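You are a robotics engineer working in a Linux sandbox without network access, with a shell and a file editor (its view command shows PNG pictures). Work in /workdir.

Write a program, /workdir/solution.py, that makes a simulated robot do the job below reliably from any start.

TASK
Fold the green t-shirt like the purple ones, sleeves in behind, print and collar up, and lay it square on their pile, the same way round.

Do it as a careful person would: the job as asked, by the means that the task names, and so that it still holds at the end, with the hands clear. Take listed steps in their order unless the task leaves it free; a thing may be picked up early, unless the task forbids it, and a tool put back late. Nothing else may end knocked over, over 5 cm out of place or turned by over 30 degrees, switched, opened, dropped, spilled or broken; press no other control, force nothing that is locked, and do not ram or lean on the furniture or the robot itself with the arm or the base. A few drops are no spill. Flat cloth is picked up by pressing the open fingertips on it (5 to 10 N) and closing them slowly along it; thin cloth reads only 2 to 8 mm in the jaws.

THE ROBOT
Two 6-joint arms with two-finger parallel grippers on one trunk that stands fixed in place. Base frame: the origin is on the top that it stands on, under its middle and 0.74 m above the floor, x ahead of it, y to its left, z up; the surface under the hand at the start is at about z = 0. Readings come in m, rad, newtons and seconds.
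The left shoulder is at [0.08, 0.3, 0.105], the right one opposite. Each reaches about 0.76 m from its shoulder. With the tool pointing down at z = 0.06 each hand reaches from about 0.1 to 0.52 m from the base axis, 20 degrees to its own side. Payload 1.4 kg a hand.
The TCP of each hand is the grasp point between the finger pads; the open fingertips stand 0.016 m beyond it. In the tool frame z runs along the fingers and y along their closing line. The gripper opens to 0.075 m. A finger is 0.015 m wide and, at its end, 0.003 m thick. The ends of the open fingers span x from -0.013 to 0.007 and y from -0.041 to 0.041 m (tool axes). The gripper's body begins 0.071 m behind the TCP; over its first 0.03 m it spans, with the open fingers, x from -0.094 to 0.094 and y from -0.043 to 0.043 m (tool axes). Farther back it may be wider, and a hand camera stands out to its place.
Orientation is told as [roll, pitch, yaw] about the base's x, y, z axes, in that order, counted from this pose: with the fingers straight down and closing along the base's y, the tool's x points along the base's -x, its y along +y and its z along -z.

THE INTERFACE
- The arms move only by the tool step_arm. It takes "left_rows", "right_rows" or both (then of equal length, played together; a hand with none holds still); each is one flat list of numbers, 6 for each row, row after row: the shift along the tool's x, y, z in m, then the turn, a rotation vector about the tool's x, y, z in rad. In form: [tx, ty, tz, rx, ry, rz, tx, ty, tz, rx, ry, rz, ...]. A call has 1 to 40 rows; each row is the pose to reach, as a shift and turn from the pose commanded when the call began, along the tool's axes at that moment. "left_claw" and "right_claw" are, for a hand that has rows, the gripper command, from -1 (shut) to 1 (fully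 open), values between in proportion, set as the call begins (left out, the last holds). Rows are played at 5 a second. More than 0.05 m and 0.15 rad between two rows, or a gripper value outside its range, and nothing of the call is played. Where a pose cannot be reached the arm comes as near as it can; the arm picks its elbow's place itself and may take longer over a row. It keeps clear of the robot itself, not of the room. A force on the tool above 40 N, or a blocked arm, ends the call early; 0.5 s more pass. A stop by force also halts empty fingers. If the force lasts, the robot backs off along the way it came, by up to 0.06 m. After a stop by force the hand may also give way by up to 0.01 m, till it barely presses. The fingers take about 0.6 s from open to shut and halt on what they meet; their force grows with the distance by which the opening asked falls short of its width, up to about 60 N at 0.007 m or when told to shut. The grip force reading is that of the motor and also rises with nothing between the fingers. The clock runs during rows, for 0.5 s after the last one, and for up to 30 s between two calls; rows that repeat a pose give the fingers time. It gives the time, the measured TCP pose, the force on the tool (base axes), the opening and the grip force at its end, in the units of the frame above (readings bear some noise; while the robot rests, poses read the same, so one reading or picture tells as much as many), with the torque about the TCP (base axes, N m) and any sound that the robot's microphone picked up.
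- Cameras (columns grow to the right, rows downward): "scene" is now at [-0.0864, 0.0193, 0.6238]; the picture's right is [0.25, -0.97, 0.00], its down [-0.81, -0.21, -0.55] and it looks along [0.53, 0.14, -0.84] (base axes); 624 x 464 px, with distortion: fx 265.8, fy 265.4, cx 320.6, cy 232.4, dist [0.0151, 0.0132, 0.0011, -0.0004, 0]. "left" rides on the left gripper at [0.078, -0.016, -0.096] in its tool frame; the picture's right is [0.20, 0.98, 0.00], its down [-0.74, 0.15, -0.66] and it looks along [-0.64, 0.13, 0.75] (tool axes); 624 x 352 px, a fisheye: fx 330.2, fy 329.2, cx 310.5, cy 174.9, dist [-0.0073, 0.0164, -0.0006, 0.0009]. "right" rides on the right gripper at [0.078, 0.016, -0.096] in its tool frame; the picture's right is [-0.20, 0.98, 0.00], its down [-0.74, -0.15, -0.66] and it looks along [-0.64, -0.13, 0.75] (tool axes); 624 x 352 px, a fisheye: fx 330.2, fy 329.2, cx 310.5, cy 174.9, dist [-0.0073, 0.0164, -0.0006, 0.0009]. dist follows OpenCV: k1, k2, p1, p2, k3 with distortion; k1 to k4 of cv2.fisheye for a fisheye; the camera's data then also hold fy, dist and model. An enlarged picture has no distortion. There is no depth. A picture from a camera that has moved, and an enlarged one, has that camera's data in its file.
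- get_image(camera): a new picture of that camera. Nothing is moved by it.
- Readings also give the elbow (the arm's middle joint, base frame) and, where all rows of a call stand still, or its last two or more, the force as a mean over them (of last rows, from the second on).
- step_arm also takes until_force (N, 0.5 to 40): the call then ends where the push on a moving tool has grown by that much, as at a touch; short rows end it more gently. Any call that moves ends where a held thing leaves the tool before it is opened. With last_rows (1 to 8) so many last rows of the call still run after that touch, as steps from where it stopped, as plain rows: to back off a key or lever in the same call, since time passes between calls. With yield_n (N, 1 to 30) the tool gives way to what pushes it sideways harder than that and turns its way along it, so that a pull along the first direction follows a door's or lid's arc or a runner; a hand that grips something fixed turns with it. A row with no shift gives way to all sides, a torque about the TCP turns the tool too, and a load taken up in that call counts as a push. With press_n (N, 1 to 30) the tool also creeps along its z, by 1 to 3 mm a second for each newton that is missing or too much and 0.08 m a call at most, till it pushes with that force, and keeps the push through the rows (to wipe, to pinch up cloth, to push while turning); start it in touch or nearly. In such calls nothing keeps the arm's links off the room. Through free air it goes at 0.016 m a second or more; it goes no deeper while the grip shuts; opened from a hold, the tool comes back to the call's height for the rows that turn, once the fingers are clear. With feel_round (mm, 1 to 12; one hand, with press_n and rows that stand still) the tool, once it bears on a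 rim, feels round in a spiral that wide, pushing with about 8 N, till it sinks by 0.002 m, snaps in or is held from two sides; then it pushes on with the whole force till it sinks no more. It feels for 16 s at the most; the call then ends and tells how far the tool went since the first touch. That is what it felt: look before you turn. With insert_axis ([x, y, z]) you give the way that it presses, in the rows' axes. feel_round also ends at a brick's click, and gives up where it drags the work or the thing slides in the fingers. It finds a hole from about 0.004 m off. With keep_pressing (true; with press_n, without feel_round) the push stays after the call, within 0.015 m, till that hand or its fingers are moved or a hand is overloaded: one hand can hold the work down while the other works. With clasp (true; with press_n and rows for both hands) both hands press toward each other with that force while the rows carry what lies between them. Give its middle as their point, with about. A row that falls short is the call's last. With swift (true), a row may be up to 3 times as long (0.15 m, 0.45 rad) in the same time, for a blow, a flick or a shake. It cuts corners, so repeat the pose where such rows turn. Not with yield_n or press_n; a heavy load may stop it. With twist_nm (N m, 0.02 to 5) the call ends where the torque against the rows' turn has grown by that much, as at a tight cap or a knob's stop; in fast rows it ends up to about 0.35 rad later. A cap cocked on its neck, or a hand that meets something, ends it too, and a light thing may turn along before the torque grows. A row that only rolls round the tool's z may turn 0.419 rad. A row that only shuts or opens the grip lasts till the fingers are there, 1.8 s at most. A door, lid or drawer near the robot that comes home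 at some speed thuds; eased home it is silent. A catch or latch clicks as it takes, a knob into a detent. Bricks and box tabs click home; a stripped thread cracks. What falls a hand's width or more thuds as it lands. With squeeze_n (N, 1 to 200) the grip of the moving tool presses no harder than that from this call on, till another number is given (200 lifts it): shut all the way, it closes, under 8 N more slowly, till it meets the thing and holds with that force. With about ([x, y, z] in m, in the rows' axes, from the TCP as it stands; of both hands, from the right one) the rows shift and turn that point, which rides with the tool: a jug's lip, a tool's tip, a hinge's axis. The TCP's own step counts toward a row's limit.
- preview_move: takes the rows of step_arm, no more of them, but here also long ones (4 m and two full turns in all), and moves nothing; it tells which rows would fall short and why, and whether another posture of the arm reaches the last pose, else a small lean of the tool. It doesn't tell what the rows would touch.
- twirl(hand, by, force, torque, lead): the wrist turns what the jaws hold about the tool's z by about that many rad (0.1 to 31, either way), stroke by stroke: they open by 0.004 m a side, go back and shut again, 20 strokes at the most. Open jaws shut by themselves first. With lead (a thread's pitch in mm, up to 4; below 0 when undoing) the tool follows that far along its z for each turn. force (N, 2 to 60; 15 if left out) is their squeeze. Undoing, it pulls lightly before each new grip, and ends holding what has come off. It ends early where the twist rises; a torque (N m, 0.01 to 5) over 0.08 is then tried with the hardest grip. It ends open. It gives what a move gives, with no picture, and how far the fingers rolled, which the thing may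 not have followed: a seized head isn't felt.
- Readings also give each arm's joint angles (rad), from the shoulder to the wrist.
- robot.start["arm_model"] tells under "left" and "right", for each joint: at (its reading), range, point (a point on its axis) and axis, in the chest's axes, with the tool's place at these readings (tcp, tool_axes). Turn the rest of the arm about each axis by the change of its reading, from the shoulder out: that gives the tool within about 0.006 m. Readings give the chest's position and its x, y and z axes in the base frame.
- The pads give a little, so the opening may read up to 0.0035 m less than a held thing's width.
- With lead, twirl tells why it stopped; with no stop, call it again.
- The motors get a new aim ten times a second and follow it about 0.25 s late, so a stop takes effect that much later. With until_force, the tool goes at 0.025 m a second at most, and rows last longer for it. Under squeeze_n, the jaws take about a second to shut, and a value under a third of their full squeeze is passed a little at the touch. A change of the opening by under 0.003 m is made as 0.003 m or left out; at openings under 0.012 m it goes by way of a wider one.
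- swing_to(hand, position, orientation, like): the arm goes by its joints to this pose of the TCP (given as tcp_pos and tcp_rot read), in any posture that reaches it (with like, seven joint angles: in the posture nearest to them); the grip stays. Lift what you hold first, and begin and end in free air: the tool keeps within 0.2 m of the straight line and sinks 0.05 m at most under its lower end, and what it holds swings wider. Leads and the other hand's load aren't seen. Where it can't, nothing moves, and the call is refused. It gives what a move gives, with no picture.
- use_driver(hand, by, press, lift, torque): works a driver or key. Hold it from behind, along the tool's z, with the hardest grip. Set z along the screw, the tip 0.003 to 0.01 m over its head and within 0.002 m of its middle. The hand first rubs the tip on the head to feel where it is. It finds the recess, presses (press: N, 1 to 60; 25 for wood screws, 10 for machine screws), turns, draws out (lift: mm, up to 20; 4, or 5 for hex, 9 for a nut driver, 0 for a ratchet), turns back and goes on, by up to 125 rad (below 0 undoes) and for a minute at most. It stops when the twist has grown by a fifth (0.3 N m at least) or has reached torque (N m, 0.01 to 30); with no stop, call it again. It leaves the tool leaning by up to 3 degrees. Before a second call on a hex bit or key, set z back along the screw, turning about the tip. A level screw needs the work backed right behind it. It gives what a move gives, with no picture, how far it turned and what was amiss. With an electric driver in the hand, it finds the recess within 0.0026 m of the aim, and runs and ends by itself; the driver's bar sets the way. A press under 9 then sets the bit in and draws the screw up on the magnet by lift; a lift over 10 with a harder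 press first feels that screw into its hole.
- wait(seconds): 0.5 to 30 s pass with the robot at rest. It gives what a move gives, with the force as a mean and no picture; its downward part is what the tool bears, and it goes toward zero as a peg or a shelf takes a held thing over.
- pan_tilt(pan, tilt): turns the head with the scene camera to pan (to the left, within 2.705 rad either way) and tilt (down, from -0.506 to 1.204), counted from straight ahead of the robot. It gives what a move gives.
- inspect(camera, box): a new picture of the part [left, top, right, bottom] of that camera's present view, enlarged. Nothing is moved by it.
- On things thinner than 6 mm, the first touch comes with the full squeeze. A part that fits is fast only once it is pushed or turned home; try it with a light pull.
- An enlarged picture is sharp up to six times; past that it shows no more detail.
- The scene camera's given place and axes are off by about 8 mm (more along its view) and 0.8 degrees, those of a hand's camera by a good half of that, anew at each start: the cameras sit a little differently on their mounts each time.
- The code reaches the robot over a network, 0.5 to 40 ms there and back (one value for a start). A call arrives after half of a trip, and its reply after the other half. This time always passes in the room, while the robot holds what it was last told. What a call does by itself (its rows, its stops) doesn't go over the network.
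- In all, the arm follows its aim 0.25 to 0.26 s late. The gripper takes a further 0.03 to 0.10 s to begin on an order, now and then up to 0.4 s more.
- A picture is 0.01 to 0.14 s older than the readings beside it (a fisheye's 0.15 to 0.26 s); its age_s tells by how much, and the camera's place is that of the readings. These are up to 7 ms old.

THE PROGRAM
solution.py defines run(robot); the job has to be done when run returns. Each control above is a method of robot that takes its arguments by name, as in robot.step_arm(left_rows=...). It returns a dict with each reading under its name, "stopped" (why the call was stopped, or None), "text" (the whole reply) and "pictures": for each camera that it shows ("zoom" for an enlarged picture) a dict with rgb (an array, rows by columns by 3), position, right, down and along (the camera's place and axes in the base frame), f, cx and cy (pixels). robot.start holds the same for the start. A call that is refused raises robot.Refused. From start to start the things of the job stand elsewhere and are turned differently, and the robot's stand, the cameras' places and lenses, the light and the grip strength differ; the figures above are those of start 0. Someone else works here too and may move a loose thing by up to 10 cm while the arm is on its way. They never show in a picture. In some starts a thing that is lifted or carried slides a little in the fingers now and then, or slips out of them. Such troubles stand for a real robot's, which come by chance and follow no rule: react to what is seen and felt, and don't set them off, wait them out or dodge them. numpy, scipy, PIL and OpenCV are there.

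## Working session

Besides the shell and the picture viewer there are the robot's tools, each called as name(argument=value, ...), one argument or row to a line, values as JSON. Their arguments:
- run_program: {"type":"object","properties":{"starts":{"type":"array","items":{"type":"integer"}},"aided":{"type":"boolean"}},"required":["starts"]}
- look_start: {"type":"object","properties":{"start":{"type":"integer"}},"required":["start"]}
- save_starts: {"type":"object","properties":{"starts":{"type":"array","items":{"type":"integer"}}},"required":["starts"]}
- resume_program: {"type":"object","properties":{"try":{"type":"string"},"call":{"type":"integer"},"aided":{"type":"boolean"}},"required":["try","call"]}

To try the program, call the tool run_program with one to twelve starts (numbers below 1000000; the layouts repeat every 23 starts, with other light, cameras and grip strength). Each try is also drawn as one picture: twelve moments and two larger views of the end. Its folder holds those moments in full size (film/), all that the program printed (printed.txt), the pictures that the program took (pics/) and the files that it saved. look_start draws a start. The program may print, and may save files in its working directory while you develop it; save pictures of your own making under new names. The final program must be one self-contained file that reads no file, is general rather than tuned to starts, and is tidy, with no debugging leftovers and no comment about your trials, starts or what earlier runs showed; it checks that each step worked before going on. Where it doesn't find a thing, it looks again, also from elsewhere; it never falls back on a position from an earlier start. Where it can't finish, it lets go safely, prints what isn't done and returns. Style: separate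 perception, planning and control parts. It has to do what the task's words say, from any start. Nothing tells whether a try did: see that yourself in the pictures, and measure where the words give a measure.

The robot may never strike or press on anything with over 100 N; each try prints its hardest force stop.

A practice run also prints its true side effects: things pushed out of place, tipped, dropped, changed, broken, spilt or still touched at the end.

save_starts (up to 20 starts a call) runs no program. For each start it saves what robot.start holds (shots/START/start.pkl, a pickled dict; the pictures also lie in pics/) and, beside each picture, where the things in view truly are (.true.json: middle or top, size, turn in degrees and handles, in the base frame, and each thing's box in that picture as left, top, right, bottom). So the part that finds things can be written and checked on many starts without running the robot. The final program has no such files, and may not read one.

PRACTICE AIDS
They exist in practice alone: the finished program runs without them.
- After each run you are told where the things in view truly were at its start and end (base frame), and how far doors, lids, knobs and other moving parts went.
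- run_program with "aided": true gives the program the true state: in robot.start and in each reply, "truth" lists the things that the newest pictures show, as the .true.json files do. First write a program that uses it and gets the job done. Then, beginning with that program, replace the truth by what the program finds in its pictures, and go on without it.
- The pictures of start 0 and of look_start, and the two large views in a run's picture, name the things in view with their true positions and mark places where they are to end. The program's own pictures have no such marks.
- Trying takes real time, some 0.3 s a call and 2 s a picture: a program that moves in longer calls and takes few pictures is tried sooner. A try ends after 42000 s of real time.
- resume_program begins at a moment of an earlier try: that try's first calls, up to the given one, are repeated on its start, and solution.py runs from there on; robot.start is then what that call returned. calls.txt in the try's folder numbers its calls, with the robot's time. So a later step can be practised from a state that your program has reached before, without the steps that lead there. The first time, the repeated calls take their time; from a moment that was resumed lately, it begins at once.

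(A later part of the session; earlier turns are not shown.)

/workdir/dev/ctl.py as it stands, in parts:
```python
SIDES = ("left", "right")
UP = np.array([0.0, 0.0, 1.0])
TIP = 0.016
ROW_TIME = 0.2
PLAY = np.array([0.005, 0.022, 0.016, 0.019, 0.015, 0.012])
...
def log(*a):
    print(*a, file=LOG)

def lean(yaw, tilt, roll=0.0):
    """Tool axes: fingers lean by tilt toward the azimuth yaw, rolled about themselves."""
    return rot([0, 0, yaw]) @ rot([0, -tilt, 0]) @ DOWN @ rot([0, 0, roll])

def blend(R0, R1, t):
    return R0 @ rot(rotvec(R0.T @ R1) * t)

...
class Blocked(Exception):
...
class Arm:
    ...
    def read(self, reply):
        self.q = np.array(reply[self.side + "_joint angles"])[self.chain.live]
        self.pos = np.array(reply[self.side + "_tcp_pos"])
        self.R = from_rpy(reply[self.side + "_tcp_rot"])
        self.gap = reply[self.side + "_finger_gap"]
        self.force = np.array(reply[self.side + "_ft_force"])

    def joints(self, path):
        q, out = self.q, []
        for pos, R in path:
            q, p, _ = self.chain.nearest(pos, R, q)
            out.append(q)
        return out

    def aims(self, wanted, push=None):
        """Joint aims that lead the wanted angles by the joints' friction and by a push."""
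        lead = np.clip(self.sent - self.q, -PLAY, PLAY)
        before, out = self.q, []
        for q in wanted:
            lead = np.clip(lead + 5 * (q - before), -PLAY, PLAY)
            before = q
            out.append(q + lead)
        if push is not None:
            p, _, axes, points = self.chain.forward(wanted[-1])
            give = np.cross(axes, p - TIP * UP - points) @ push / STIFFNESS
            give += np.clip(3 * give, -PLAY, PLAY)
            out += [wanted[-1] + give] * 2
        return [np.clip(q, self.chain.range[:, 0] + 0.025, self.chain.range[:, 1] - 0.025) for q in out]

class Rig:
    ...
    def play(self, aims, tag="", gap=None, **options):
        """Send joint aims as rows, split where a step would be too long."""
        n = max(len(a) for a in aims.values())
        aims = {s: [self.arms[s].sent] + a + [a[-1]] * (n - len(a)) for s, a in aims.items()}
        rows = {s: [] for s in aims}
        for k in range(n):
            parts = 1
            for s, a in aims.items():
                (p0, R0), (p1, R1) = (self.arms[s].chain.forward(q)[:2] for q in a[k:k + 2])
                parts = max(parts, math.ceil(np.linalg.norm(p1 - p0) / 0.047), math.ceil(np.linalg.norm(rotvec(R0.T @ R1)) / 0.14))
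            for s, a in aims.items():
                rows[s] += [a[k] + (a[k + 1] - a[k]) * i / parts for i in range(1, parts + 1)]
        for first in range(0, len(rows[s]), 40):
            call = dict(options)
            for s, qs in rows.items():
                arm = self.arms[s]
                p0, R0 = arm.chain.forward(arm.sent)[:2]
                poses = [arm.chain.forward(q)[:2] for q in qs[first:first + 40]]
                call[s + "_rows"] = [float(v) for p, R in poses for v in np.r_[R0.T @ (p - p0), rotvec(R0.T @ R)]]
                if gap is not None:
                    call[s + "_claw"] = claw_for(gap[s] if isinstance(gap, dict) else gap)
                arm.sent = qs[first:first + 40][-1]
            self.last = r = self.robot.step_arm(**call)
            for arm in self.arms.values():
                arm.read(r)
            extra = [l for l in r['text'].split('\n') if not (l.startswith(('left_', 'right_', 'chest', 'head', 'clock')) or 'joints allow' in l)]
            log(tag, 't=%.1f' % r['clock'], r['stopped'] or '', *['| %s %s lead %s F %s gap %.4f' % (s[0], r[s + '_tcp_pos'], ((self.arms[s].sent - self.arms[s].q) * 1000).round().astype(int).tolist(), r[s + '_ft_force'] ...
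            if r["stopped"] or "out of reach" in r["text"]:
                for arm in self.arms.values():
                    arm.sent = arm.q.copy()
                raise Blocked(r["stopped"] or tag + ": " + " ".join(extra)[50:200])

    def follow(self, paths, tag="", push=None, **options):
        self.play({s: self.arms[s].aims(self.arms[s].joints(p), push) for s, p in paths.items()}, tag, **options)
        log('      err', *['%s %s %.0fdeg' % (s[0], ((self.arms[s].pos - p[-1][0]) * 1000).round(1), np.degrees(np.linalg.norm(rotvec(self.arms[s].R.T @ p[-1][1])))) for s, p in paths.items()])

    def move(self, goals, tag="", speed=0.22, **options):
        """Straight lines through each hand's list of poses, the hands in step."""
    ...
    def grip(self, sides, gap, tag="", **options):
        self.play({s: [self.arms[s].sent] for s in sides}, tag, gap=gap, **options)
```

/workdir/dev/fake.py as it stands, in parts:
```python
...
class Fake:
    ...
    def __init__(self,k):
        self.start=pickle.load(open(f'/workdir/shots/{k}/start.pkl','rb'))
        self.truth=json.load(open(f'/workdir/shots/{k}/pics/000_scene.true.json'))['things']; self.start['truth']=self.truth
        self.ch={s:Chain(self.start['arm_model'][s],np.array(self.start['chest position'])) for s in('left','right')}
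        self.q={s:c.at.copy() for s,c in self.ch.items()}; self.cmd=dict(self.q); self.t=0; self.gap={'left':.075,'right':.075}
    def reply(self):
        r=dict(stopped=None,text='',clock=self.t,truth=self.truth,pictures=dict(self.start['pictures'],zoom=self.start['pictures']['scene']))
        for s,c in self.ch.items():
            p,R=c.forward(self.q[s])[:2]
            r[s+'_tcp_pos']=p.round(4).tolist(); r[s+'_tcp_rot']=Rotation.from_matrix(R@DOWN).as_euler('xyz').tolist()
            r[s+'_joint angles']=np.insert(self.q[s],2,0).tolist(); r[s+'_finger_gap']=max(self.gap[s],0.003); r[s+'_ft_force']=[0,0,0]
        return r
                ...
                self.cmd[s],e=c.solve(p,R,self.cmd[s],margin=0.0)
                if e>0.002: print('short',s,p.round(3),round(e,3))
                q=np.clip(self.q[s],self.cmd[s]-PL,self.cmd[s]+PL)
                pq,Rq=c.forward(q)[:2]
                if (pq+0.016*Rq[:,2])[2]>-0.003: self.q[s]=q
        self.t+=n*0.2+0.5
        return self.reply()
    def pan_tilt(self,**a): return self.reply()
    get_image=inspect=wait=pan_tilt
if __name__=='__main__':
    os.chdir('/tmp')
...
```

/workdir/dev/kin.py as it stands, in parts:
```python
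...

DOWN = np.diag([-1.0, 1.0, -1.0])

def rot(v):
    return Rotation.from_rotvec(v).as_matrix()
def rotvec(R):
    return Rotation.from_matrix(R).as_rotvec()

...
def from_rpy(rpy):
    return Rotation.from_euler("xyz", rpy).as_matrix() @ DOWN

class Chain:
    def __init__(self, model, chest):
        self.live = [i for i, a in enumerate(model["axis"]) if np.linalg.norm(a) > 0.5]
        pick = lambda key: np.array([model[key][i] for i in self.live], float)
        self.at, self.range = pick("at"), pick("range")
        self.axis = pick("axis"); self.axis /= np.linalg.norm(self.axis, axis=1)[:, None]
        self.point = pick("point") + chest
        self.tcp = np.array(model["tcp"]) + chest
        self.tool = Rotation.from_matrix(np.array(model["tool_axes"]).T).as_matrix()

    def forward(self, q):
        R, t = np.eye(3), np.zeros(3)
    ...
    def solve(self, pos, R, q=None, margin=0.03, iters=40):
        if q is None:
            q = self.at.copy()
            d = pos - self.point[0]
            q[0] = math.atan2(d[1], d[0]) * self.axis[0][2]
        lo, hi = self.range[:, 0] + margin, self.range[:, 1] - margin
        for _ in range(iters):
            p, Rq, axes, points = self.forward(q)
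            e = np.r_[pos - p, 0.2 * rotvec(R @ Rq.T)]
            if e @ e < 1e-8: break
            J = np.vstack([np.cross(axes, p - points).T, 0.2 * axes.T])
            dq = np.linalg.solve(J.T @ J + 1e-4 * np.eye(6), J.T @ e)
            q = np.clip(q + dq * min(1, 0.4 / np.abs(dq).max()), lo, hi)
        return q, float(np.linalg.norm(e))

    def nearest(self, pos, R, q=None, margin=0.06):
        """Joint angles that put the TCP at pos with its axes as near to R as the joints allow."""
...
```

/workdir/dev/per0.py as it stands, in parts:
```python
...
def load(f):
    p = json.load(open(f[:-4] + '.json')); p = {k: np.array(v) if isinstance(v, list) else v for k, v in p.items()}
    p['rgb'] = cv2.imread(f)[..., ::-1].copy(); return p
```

View /workdir/pics/m.png

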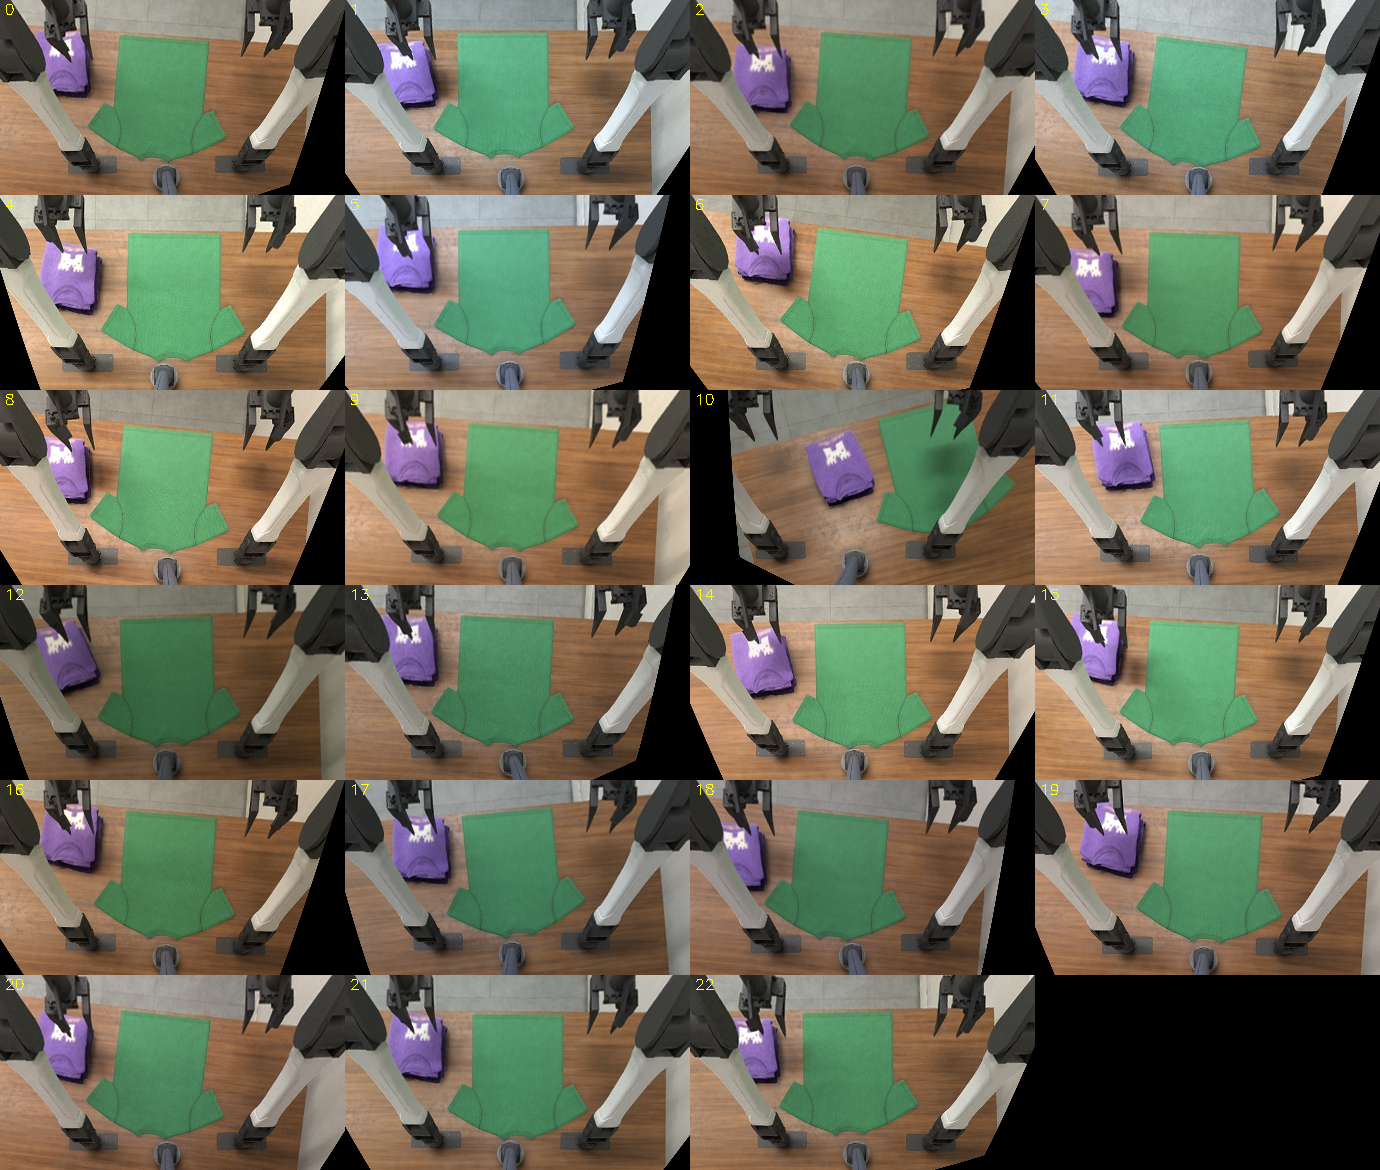

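```bash
cd /workdir/dev; cat > per.py <<'EOF'
import cv2
from scipy.spatial import cKDTree

def unit(angle):
    return np.array([math.cos(angle), math.sin(angle), 0.0])

class Frame:
    """A place on the table: u runs from collar to hem, v to the left of that."""
    def __init__(self, origin, yaw):
        self.o, self.yaw = np.r_[origin[:2], 0.0], yaw
        self.u, self.v = unit(yaw), unit(yaw + math.pi / 2)

    def at(self, u, v, z=0.0):
        return self.o + u * self.u + v * self.v + np.array([0, 0, z])

    def local(self, p):
        d = np.asarray(p, float)[..., :2] - self.o[:2]
        return np.stack([d @ self.u[:2], d @ self.v[:2]], -1)

def project(pic, P):
    d = P - np.asarray(pic["position"])
    depth = np.maximum(d @ pic["along"], 1e-3)
    x, y = d @ pic["right"] / depth, d @ pic["down"] / depth
    if pic.get("model") == "fisheye":
        r = np.hypot(x, y) + 1e-9
        t = np.arctan(r)
        s = t * (1 + sum(k * t ** (2 * i + 2) for i, k in enumerate(pic["dist"]))) / r
        x, y = x * s, y * s
    elif pic.get("dist") is not None:
        k1, k2, p1, p2, k3 = pic["dist"]
        r2 = np.minimum(x * x + y * y, 4.0)
        s = 1 + k1 * r2 + k2 * r2 ** 2 + k3 * r2 ** 3
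        x, y = x * s + 2 * p1 * x * y + p2 * (r2 + 2 * x * x), y * s + p1 * (r2 + 2 * y * y) + 2 * p2 * x * y
    return np.stack([pic["cx"] + pic["f"] * x, pic["cy"] + pic.get("fy", pic["f"]) * y], -1)

class Plan:
    """A picture laid out on a level plane, as seen from above."""
    def __init__(self, pic, frame, u_range, v_range, z=0.003, cell=0.0015):
        self.frame, self.cell, self.z = frame, cell, z
        self.corner = np.array([u_range[1], v_range[1]])
        U, V = np.meshgrid(np.arange(u_range[1], u_range[0], -cell), np.arange(v_range[1], v_range[0], -cell), indexing="ij")
        self.U, self.V = U, V
        px = project(pic, frame.at(0, 0, z) + U[..., None] * frame.u + V[..., None] * frame.v).astype(np.float32)
        rgb = cv2.GaussianBlur(np.asarray(pic["rgb"], np.float32), (0, 0), 0.7)
        self.rgb = cv2.remap(rgb, px[..., 0], px[..., 1], cv2.INTER_LINEAR)
        r, g, b = np.moveaxis(self.rgb, -1, 0)
        total = r + g + b + 15
        self.green = self.clean(((g - r) / total > 0.07) & ((g - b) / total > 0.03))
        self.purple = self.clean(((b - g) / total > 0.11) & ((r - g) / total > 0.01))
        self.wood = self.clean(((r - g) / total > 0.06) & ((g - b) / total > 0.02))

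    @staticmethod
    def clean(mask):
        return cv2.morphologyEx(mask.astype(np.uint8), cv2.MORPH_OPEN, np.ones((3, 3), np.uint8)) > 0

    def outline(self, mask):
        """The outline of the mask's largest piece, as (u, v) points."""
        found = cv2.findContours(mask.astype(np.uint8), cv2.RETR_EXTERNAL, cv2.CHAIN_APPROX_NONE)[0]
        if not found:
            return np.zeros((0, 2))
        return self.corner - max(found, key=cv2.contourArea)[:, 0, ::-1] * self.cell

HALF_SHIRT = np.array([(0.0, 0.0), (-0.004, 0.03), (-0.02, 0.06), (0.005, 0.1075), (0.03, 0.157), (0.10, 0.278), (0.205, 0.222), (0.19, 0.1825), (0.484, 0.1825)])
TABLE = Frame(np.zeros(2), 0.0)

def trace(polygon, step=0.002):
    points = []
    for a, b in zip(polygon, np.roll(polygon, -1, 0)):
        n = max(1, int(np.linalg.norm(b - a) / step))
        points.append(a + np.outer(np.arange(n) / n, b - a))
    return np.vstack(points)

def fit_shirt(points):
    """Fit the flat shirt's outline to outline points: its frame, scale and the share of points that fit."""
    model = trace(np.vstack([HALF_SHIRT, HALF_SHIRT[:0:-1] * [1, -1]])) @ [1, 1j]
    seen = points[::2] @ [1, 1j]
    tree = cKDTree(np.c_[model.real, model.imag])
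    best = None
    for yaw in np.arange(0, 2 * math.pi, math.pi / 4):
        a = np.exp(1j * yaw)
        b = seen.mean() - a * model.mean()
        for k in range(60):
            local = (seen - b) / a
            dist, index = tree.query(np.c_[local.real, local.imag])
            w = 1 / (1 + (dist / max(0.004, 0.05 * 0.85 ** k)) ** 2) ** 2
            m, s = model[index], seen
            m0, s0 = np.average(m, weights=w), np.average(s, weights=w)
            a = np.sum(w * (s - s0) * np.conj(m - m0)) / np.sum(w * abs(m - m0) ** 2)
            if k < 20:
                a /= abs(a)
            b = s0 - a * m0
        share = np.mean(dist < 0.006)
        if best is None or share > best[2]:
            best = Frame(np.array([b.real, b.imag]), float(np.angle(a))), abs(a), share
    return best
EOF
cat > v2.py <<'EOF'
from kin import *
exec(open('per.py').read())
import pickle,json
acc=0; L=[]
for k in range(23):
    s=pickle.load(open(f'/workdir/shots/{k}/start.pkl','rb')); t=[t for t in json.load(open(f'/workdir/shots/{k}/pics/000_scene.true.json'))['things'] if 'green' in t['name']][0]
    c=np.array(t['own_corners']); n=np.array(t['neck']); h=(c[0]+c[1])/2; T=Frame(n,math.atan2(h[1]-n[1],h[0]-n[0]))
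    P=Plan(s['pictures']['scene'],TABLE,(-0.05,0.8),(-0.8,0.7),cell=0.002); o=P.outline(P.green)
    F,sc,sh=fit_shirt(o)
    print(k,'scale %.3f share %.2f'%(sc,sh),'neck err',(T.local(F.o)*1000).round(),'hem err',(T.local(F.at(0.484*sc,0))*1000-[484,0]).round(),'yaw %.1f'%np.degrees(F.yaw-T.yaw))
    if k!=10: L.append(F.local(o)/sc)
im=np.zeros((1200,1300),np.float32); L=np.vstack(L)
np.add.at(im,(((0.53-L[:,0])*2000).astype(int),((0.32-L[:,1])*2000).astype(int)),1)
im=cv2.cvtColor(np.clip(cv2.GaussianBlur(im,(0,0),1)*400,0,255).astype(np.uint8),cv2.COLOR_GRAY2BGR)
pl=np.vstack([HALF_SHIRT, HALF_SHIRT[:0:-1] * [1, -1]]); cv2.polylines(im,[np.c_[(0.32-pl[:,1])*2000,(0.53-pl[:,0])*2000].astype(np.int32)],True,(0,0,255),1)
cv2.imwrite('/workdir/pics/m.png',im[550:1150])
EOF
python3 v2.py
```

```text
0 scale 0.977 share 0.97 neck err [ 6. -5.] hem err [-5.  1.] yaw 0.7
1 scale 0.993 share 0.95 neck err [0. 2.] hem err [-3.  1.] yaw -0.1
2 scale 0.986 share 0.99 neck err [ 8. -4.] hem err [ 1. -2.] yaw 0.2
3 scale 0.996 share 0.94 neck err [-5.  5.] hem err [-7. 12.] yaw 0.9
4 scale 1.014 share 0.95 neck err [-8.  3.] hem err [-1.  1.] yaw -0.3
5 scale 0.994 share 0.94 neck err [-1.  4.] hem err [-4. 12.] yaw 0.9
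6 scale 0.996 share 0.97 neck err [ 0. -4.] hem err [-1. -2.] yaw 0.3
7 scale 0.986 share 0.96 neck err [4. 9.] hem err [-2. 17.] yaw 0.9
8 scale 0.974 share 0.94 neck err [-2. -9.] hem err [-14. -10.] yaw -0.1
9 scale 0.985 share 0.94 neck err [ 3. -6.] hem err [ -4. -11.] yaw -0.6
10 scale 1.014 share 0.19 neck err [39. 87.] hem err [ 31. -34.] yaw -14.3
11 scale 0.986 share 0.98 neck err [10.  5.] hem err [3. 1.] yaw -0.5
12 scale 1.011 share 0.98 neck err [ 9. -5.] hem err [14. -6.] yaw -0.1
13 scale 1.017 share 0.98 neck err [11. -6.] hem err [19. -2.] yaw 0.5
14 scale 0.988 share 0.98 neck err [11.  4.] hem err [ 5. -0.] yaw -0.6
15 scale 0.976 share 0.97 neck err [ 2. -7.] hem err [-10.   2.] yaw 1.0
16 scale 0.989 share 0.96 neck err [ 9. -2.] hem err [  3. -13.] yaw -1.4
17 scale 0.994 share 0.98 neck err [19. -8.] hem err [16. -6.] yaw 0.2
18 scale 0.994 share 0.96 neck err [ 9. 20.] hem err [ 6. 26.] yaw 0.7
19 scale 1.026 share 0.98 neck err [  3. -18.] hem err [ 16. -20.] yaw -0.2
20 scale 0.976 share 0.98 neck err [  1. -11.] hem err [-10.  -5.] yaw 0.7
21 scale 0.990 share 0.97 neck err [ 3. -1.] hem err [-2. -7.] yaw -0.7
22 scale 0.972 share 0.92 neck err [-1. -4.] hem err [-15. -14.] yaw -1.2
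```

View /workdir/pics/m.png

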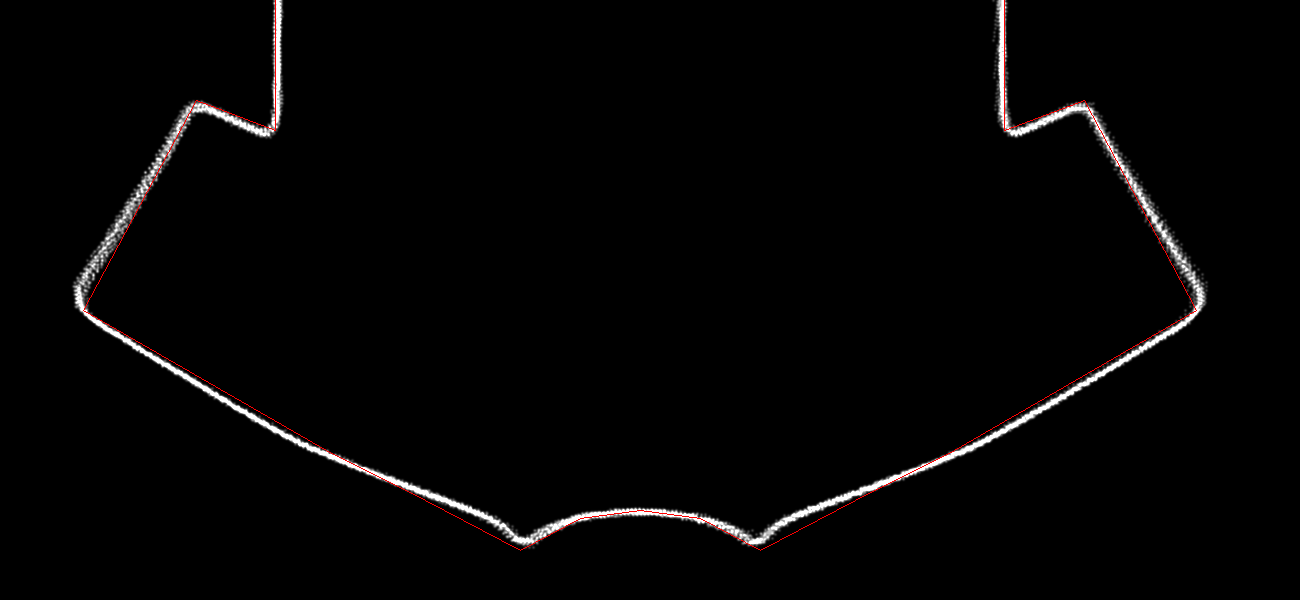

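```bash
cd /workdir/dev; python3 - <<'EOF'
s=open('per.py').read()
s=s.replace("HALF_SHIRT = np.array([(0.0, 0.0), (-0.004, 0.03), (-0.02, 0.06), (0.005, 0.1075), (0.03, 0.157), (0.10, 0.278), (0.205, 0.222), (0.19, 0.1825), (0.484, 0.1825)])",
"HALF_SHIRT = np.array([(0.0, 0.0), (-0.003, 0.03), (-0.016, 0.057), (-0.004, 0.075), (0.031, 0.165), (0.099, 0.279), (0.112, 0.281), (0.204, 0.223), (0.188, 0.1825), (0.484, 0.1825)])")
open('per.py','w').write(s)
s=open('kin.py').read()
s=s.replace("""        self.tool = Rotation.from_matrix(np.array(model["tool_axes"]).T).as_matrix()
""","""        self.tool = Rotation.from_matrix(np.array(model["tool_axes"]).T).as_matrix()
        self.tcp = self.tcp + self.tool @ TIP
""").replace("DOWN = np.diag([-1.0, 1.0, -1.0])\n","DOWN = np.diag([-1.0, 1.0, -1.0])\nTIP = np.array([-0.003, 0.0, 0.016])\n")
open('kin.py','w').write(s)
s=open('ctl.py').read()
s=s.replace("TIP = 0.016\n","")
s=s.replace("""        self.pos = np.array(reply[self.side + "_tcp_pos"])
        self.R = from_rpy(reply[self.side + "_tcp_rot"])
""","""        self.R = from_rpy(reply[self.side + "_tcp_rot"])
        self.pos = np.array(reply[self.side + "_tcp_pos"]) + self.R @ TIP
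""")
s=s.replace("p - TIP * UP - points","p - points")
s=s.replace("""    def joints(self, path):""","""    def tcp(self, q):
        p, R = self.chain.forward(q)[:2]
        return p - R @ TIP, R

    def rows(self, aims):
        p0, R0 = self.tcp(self.sent)
        return [float(v) for p, R in map(self.tcp, aims) for v in np.r_[R0.T @ (p - p0), rotvec(R0.T @ R)]]

    def joints(self, path):""")
s=s.replace("(self.arms[s].chain.forward(q)[:2] for q in a[k:k + 2])","map(self.arms[s].tcp, a[k:k + 2])")
s=s.replace("""                p0, R0 = arm.chain.forward(arm.sent)[:2]
                poses = [arm.chain.forward(q)[:2] for q in qs[first:first + 40]]
                call[s + "_rows"] = [float(v) for p, R in poses for v in np.r_[R0.T @ (p - p0), rotvec(R0.T @ R)]]
""","""                call[s + "_rows"] = arm.rows(qs[first:first + 40])
""")
s=s.replace("(s[0], r[s + '_tcp_pos'],","(s[0], self.arms[s].pos.round(4),")
open('ctl.py','w').write(s)
s=open('fake.py').read()
s=s.replace("        self.q={s:c.at","        for c in self.ch.values(): c.tcp=c.tcp-c.tool@TIP\n        self.q={s:c.at")
s=s.replace("    get_image=inspect=wait=pan_tilt","    get_image=inspect=wait=pan_tilt\n    def preview_move(self,**a): return dict(text='every row is in reach')")
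open('fake.py','w').write(s)
EOF
cat > exp2.py <<'EOF'

NECKS = [(0.088,0.047),(0.106,0.025),(0.093,-0.005),(0.077,0.047),(0.081,-0.033),(0.101,0.018),(0.084,0.036),(0.081,0.028),(0.092,0.043),(0.094,0.024),(0.144,-0.384),(0.102,-0.05),(0.087,-0.013),(0.084,0.043),(0.075,-0.033),(0.094,0.059),(0.094,0.014),(0.093,-0.028),(0.087,0.073),(0.088,-0.01),(0.088,0.063),(0.078,-0.027),(0.099,0.03)]
rad = math.radians
SIGN = {'left': 1, 'right': -1}
def green(r):
    return [t for t in r['truth'] if 'green' in t['name']][0]
def purple(r):
    t = max([t for t in r['truth'] if 'purple' in t['name']], key=lambda t: t['centre'][2])
    return Frame(np.array(t['centre']), rad(t['yaw'] - 90))
def layout(robot):
    n = np.array(green(robot.start)['neck'][:2])
    return int(np.argmin([np.linalg.norm(n - x) for x in NECKS]))
def truth_frame(r):
    t = green(r); c = np.array(t['own_corners']); n = np.array(t['neck']); h = (c[0] + c[1]) / 2
    return Frame(n, math.atan2(h[1] - n[1], h[0] - n[0]))
def look(g, tag, box=(0.0, 0.66, -0.36, 0.56)):
    P = np.array([[x, y, 0] for x in box[:2] for y in box[2:]])
    u, v = project(g.scene, P).T
    r = g.robot.inspect(camera='scene', box=[int(max(0, u.min())), int(max(0, v.min())), int(min(623, u.max())), int(min(463, v.max()))])
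    t = [t for t in r.get('truth', []) if 'green' in t['name']]
    if t:
        g.truth = t = t[0]; F = g.F
        log('LOOK', tag, 'own', F.local(t['own_corners']).round(3).tolist(), 'neck', F.local(t['neck']).round(3), 'top', t['top_z'])
    return r['pictures']['zoom']
def head(g, pan, tilt):
    g.robot.pan_tilt(pan=pan, tilt=tilt)
    g.scene = g.robot.get_image(camera='scene')['pictures']['scene']
def seen(g, tag):
    """green outline in true base coordinates (similarity taken from the first fit)"""
    P = Plan(look(g, tag), TABLE, (-0.05, 0.7), (-0.45, 0.62))
    o = P.outline(P.green)
    if not hasattr(g, 'cal'):
        g.cal = fit_shirt(o)[:2]
    l = g.cal[0].local(o) / g.cal[1]
    return g.F.o[:2] + np.outer(l[:, 0], g.F.u[:2]) + np.outer(l[:, 1], g.F.v[:2])
def box_of(o, F):
    """rectangle around an outline, turned least from F: frame at the middle of its near edge, length, width"""
    (cx, cy), _, a = cv2.minAreaRect((o * 1000).astype(np.float32))
    yaw = F.yaw + (rad(a) - F.yaw + math.pi / 4) % (math.pi / 2) - math.pi / 4
    l = Frame(np.zeros(2), yaw).local(o); lo, hi = l.min(0), l.max(0)
    return Frame(Frame(np.zeros(2), yaw).at(lo[0], (lo[1] + hi[1]) / 2), yaw), hi[0] - lo[0], hi[1] - lo[1]
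HAND = np.array([(0.094, 0.03, -0.09), (0.094, -0.03, -0.09), (-0.094, 0.043, -0.071), (-0.094, -0.043, -0.071), (0.0, 0.043, -0.071), (0.0, -0.043, -0.071)]) - TIP
def hand_clear(g, p, R):
    pts = p + HAND @ R.T
    over = np.all(np.abs(g.pile.local(pts)) < [0.14, 0.125], axis=1)
    return (pts[:, 2] - np.where(over, 0.045, 0.0)).min()
def choose(g, s, p, yaw, tilt0=0.0, swing=(0, 0.15, -0.15, 0.3, -0.3, 0.45, -0.45), check=True):
    arm = g.arms[s]
    for _, d, t in sorted((2 * abs(d) + abs(t - tilt0), d, t) for d in swing for t in np.arange(-0.64, 1.3, 0.08)):
        R = lean(yaw + d, t)
        if hand_clear(g, p, R) < 0.008: continue
        q, pp, Rq = arm.chain.nearest(p, R)
        if np.linalg.norm(pp - p) > 0.002 or np.linalg.norm(rotvec(R.T @ Rq)) > 0.02 or q[2] < 0.62: continue
        if check:
            b = arm.chain.point[0] - p; b[2] = 0; b *= 0.012 / np.linalg.norm(b)
            qs = [arm.chain.nearest(p + b + h * UP, R, q)[0] for h in (0.07, 0.03, 0.0)]
            if 'fall short' in g.robot.preview_move(**{s + '_rows': arm.rows(qs)})['text']: continue
        log('choose', s, p.round(3), 'd %.2f tilt %.2f' % (d, t))
        return R
    raise Blocked('no pose %s %s' % (s, p.round(3)))
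def pinch(g, grasps, gap=0.026, force=6.0, tag='', photo=False):
    g.move({s: [(p + 0.07 * UP, R), (p + 0.026 * UP, R)] for s, (p, R) in grasps.items()}, tag + ' above', gap=gap)
    g.move({s: [(p + 0.018 * UP, R)] for s, (p, R) in grasps.items()}, tag + ' corr')
    if photo:
        for s in grasps: g.robot.get_image(camera=s)
    g.move({s: [(p - 0.001 * UP, R)] for s, (p, R) in grasps.items()}, tag + ' down', speed=0.04)
    g.play({s: g.arms[s].aims([g.arms[s].q], -force * UP) for s in grasps}, tag + ' push')
    g.grip(list(grasps), 0.0, tag + ' shut', squeeze_n=60)
def arch(g, ends, height, power, tag, step=0.025):
    n = 2 * max(4, int(max(np.linalg.norm(p - g.arms[s].pos) for s, (p, R) in ends.items()) * 0.75 / step))
    paths = {}
    for s, (p1, R1) in ends.items():
        a = g.arms[s]; path = []
        for i in range(1, n + 1):
            t = i / n; c = math.cos(math.pi * t); sn = math.sin(math.pi * t); k = (abs(c) ** power + sn ** power) ** (-1 / power)
            path.append((a.pos + (p1 - a.pos) * (1 - k * c) / 2 + height * k * sn * UP, blend(a.R, R1, t)))
        paths[s] = path + [path[-1]]
    g.follow(paths, tag)
def release(g, sides, gap=0.03, tag='', shift=np.zeros(3)):
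    g.grip(sides, gap, tag + ' open', squeeze_n=200)
    g.move({s: [(g.arms[s].pos + 0.03 * UP + shift, g.arms[s].R), (g.arms[s].pos + 0.08 * UP + shift, g.arms[s].R)] for s in sides}, tag + ' up')
PARK = {'left': (np.array([0.34, 0.40, 0.14]), lean(0.3, 0.25)), 'right': (np.array([0.33, -0.38, 0.12]), lean(-0.25, 0.2))}
def park(g, sides=SIDES):
    g.move({s: [PARK[s]] for s in sides}, 'park')
HALF = 0.1075
def fold_hem(g, s, V):
    F, sg, gap = g.F, SIGN[s], V['gap']
    c = np.array(g.truth['own_corners'][0 if sg > 0 else 1]); c[2] = 0
    p = c - V['hem_u'] * F.u - sg * 0.004 * F.v
    pinch(g, {s: (p, choose(g, s, p, F.yaw, 0.3))}, gap, photo=True)
    d = 0.1825 - 0.004 - gap / 2 - HALF
    p1 = g.arms[s].pos - sg * (2 * d - 0.004) * F.v + 0.006 * UP
    arch(g, {s: (p1, choose(g, s, p1, F.yaw, 0.3, check=False))}, d, V['power'], 'hem')
    release(g, [s]); park(g, [s]); look(g, 'hem ' + s)
def fold_sleeve(g, s, V, first):
    F, sg, gap = g.F, SIGN[s], V['gap']
    c = np.array(g.truth['own_corners'][3 if sg > 0 else 2]); c[2] = 0
    m = np.array([0.105, 0.283]) + V['cuff'] * np.array([0.099, -0.060]) - [0, 0.006]
    p = c + (m[0] - 0.1) * F.u + sg * (m[1] - 0.278) * F.v
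    pinch(g, {s: (p, choose(g, s, p, F.yaw, -0.1))}, gap, photo=True)
    d = m[1] - gap / 2 - HALF
    p1 = g.arms[s].pos - sg * (2 * d - 0.004) * F.v + (0.008 if first else 0.014) * UP
    arch(g, {s: (p1, lean(F.yaw, 0))}, d, V['power'], 'sleeve')
    release(g, [s]); park(g, [s]); look(g, 'sleeve ' + s)
def half_fold(g, V):
    o = seen(g, 'strip'); S, L, W = box_of(o, g.F); l = S.local(o); gr = {}; ends = {}
    log('strip', S.o.round(3), np.degrees(S.yaw).round(1), round(L, 3), round(W, 3), 'widths', [round(np.ptp(l[abs(l[:, 0] - u) < 0.01, 1]), 3) for u in np.arange(0.05, 0.49, 0.07)])
    for s, sg in SIGN.items():
        c = l[np.argmax(l @ [1, sg])]
        a = S.yaw + sg * V['alpha']
        p = S.at(*c) - V['inset'] * unit(a + sg * 0.15)
        gr[s] = (p, choose(g, s, p, a - sg * math.pi / 2, 0.3))
    pinch(g, gr, V['bgap'], photo=True)
    mid = (g.arms['left'].pos + g.arms['right'].pos) / 2; w = np.linalg.norm(g.arms['left'].pos - g.arms['right'].pos) / 2
    neck = np.array(g.truth['neck']); end = neck + 0.022 * S.u; end[2] = 0.022
    for s, sg in SIGN.items():
        ends[s] = (end + sg * w * S.v, lean(S.yaw - sg * 1.35, 0.4, -sg * 0.3))
    arch(g, ends, np.linalg.norm((end - mid)[:2]) / 2 - 0.01, V['bpower'], 'half', 0.03)
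    release(g, SIDES); park(g)
def run(robot):
    import time, traceback; t0 = time.time()
    try: main(robot)
    except Exception as e:
        log(traceback.format_exc()); print('ERR', repr(e)[:200])
    print(round(time.time() - t0))
def begin(robot):
    g = Rig(robot); g.F = truth_frame(robot.start); g.pile = purple(robot.start)
    park(g); head(g, 0.1, 1.0); seen(g, 'start')
    return g
EOF
cat > e6.py <<'EOF'
def one_hand(g, V):
    o = seen(g, 'packet'); S, L, W = box_of(o, g.F); log('packet', S.o.round(3), round(L, 3), round(W, 3)); s = 'left'; P = g.pile
    l = S.local(o); far = V['hold'] == 'fold'
    mid = l[abs(l[:, 1]) < 0.015, 0]
    p = S.at(mid.max() - 0.008, 0) if far else S.at(mid.min() + 0.01, 0)
    pinch(g, {s: (p, lean(S.yaw - math.pi / 2, 0.0))}, 0.04, photo=True)
    top = S.at(L / 2, 0.0, 0.27)
    g.move({s: [(top, lean(-0.9, 0.7))]}, 'lift', speed=0.12)
    look(g, 'hang'); g.robot.get_image(camera='right')
    g.move({s: [(S.at(L / 2, 0, 0.23), lean(-0.9, 0.6)), (S.at(0.01 if far else L, 0, 0.02), lean(S.yaw - math.pi / 2, 0.0))]}, 'lay', speed=0.12)
    release(g, [s], 0.04); park(g); seen(g, 'end')
def main(robot):
    k = layout(robot); g = begin(robot)
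    V = dict(gap=0.026, hem_u=0.02, cuff=0.1, power=1.0, order='hem', alpha=rad(38), inset=0.008, bgap=0.034, bpower=1.2, hold='fold' if k % 2 else 'collar')
    V.update({0: {}, 1: dict(power=1.4), 2: dict(power=2.0), 3: dict(cuff=0.45), 4: dict(cuff=0.45, power=1.4), 5: dict(cuff=0.45, power=2.0),
              6: dict(order='sleeve', power=1.4), 7: dict(order='sleeve', cuff=0.45, power=1.4), 8: dict(cuff=0.85, power=1.4), 9: dict(hem_u=0.08, power=1.4),
              11: dict(order='sleeve', hem_u=0.12, power=1.4), 12: dict(hem_u=0.08, cuff=0.27, power=1.2)}[k])
    log(k, V)
    for s in ('right', 'left'):
        if V['order'] == 'hem': fold_hem(g, s, V)
        fold_sleeve(g, s, V, s == 'right')
        if V['order'] != 'hem': fold_hem(g, s, V)
    half_fold(g, V)
    one_hand(g, V)
EOF
cat kin.py ctl.py per.py exp2.py e6.py > ../solution.py; python3 fake.py 0 3; grep -v "^ *err" /tmp/log.txt | cut -c1-150 | grep -E "choose|strip|Error|File|packet"; grep "^ *err" /tmp/log.txt | awk '{print}' | tail -14
```

```text
2
0 sim time 95.40000000000002
1
3 sim time 95.60000000000001
choose right [ 0.512 -0.193  0.   ] d 0.00 tilt 0.32
choose right [ 0.527 -0.082  0.005] d 0.00 tilt 0.32
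choose right [ 0.189 -0.217  0.   ] d 0.00 tilt -0.08
choose left [0.561 0.16  0.   ] d 0.00 tilt 0.32
choose left [0.546 0.049 0.007] d 0.00 tilt 0.40
choose left [0.256 0.271 0.   ] d 0.00 tilt -0.08
LOOK strip own [[0.484, 0.182], [0.484, -0.182], [0.098, -0.274], [0.097, 0.275]] neck [0. 0.] top 0.007
strip [0.061 0.049 0.   ] -7.6 0.502 0.563 widths [np.float64(0.378), np.float64(0.563), np.float64(0.495), np.float64(0.365), np.float64(0.364), np.f
choose left [0.573 0.151 0.   ] d 0.00 tilt 0.40
choose right [ 0.524 -0.192  0.   ] d 0.00 tilt 0.32
LOOK packet own [[0.484, 0.182], [0.484, -0.182], [0.098, -0.274], [0.097, 0.275]] neck [0. 0.] top 0.007
packet [0.061 0.049 0.   ] 0.502 0.563
      err l [-0.1  0.   0. ] 0deg
      err l [0.1 0.  0.4] 0deg r [-0.3 -0.1 -0. ] 0deg
      err l [0.1 0.  0.4] 0deg r [-0.3 -0.1 -0. ] 0deg
      err l [0.1 0.  0.5] 0deg r [-0.4 -0.1 -0. ] 0deg
      err l [ 0.1  0.  -0. ] 0deg r [-0.4 -0.   0.2] 0deg
      err l [0.  0.1 0. ] 0deg r [-0.1 -0.1  0.1] 0deg
      err l [-0.   0.1  0.1] 0deg r [ 1.1 -0.5  0.1] 0deg
      err l [0.3 0.  1.8] 22deg
      err l [ 0.4 -0.2  1.9] 22deg
      err l [ 0.7 -0.4  2.4] 20deg
      err l [-0.4  0.3  0.1] 0deg
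      err l [-0.1  0.1 -0.2] 0deg
      err l [-0.2  0.2 -0.2] 0deg
      err l [-0.2  0.2 -0.2] 0deg r [-0.5 -0.1  0. ] 0deg
```

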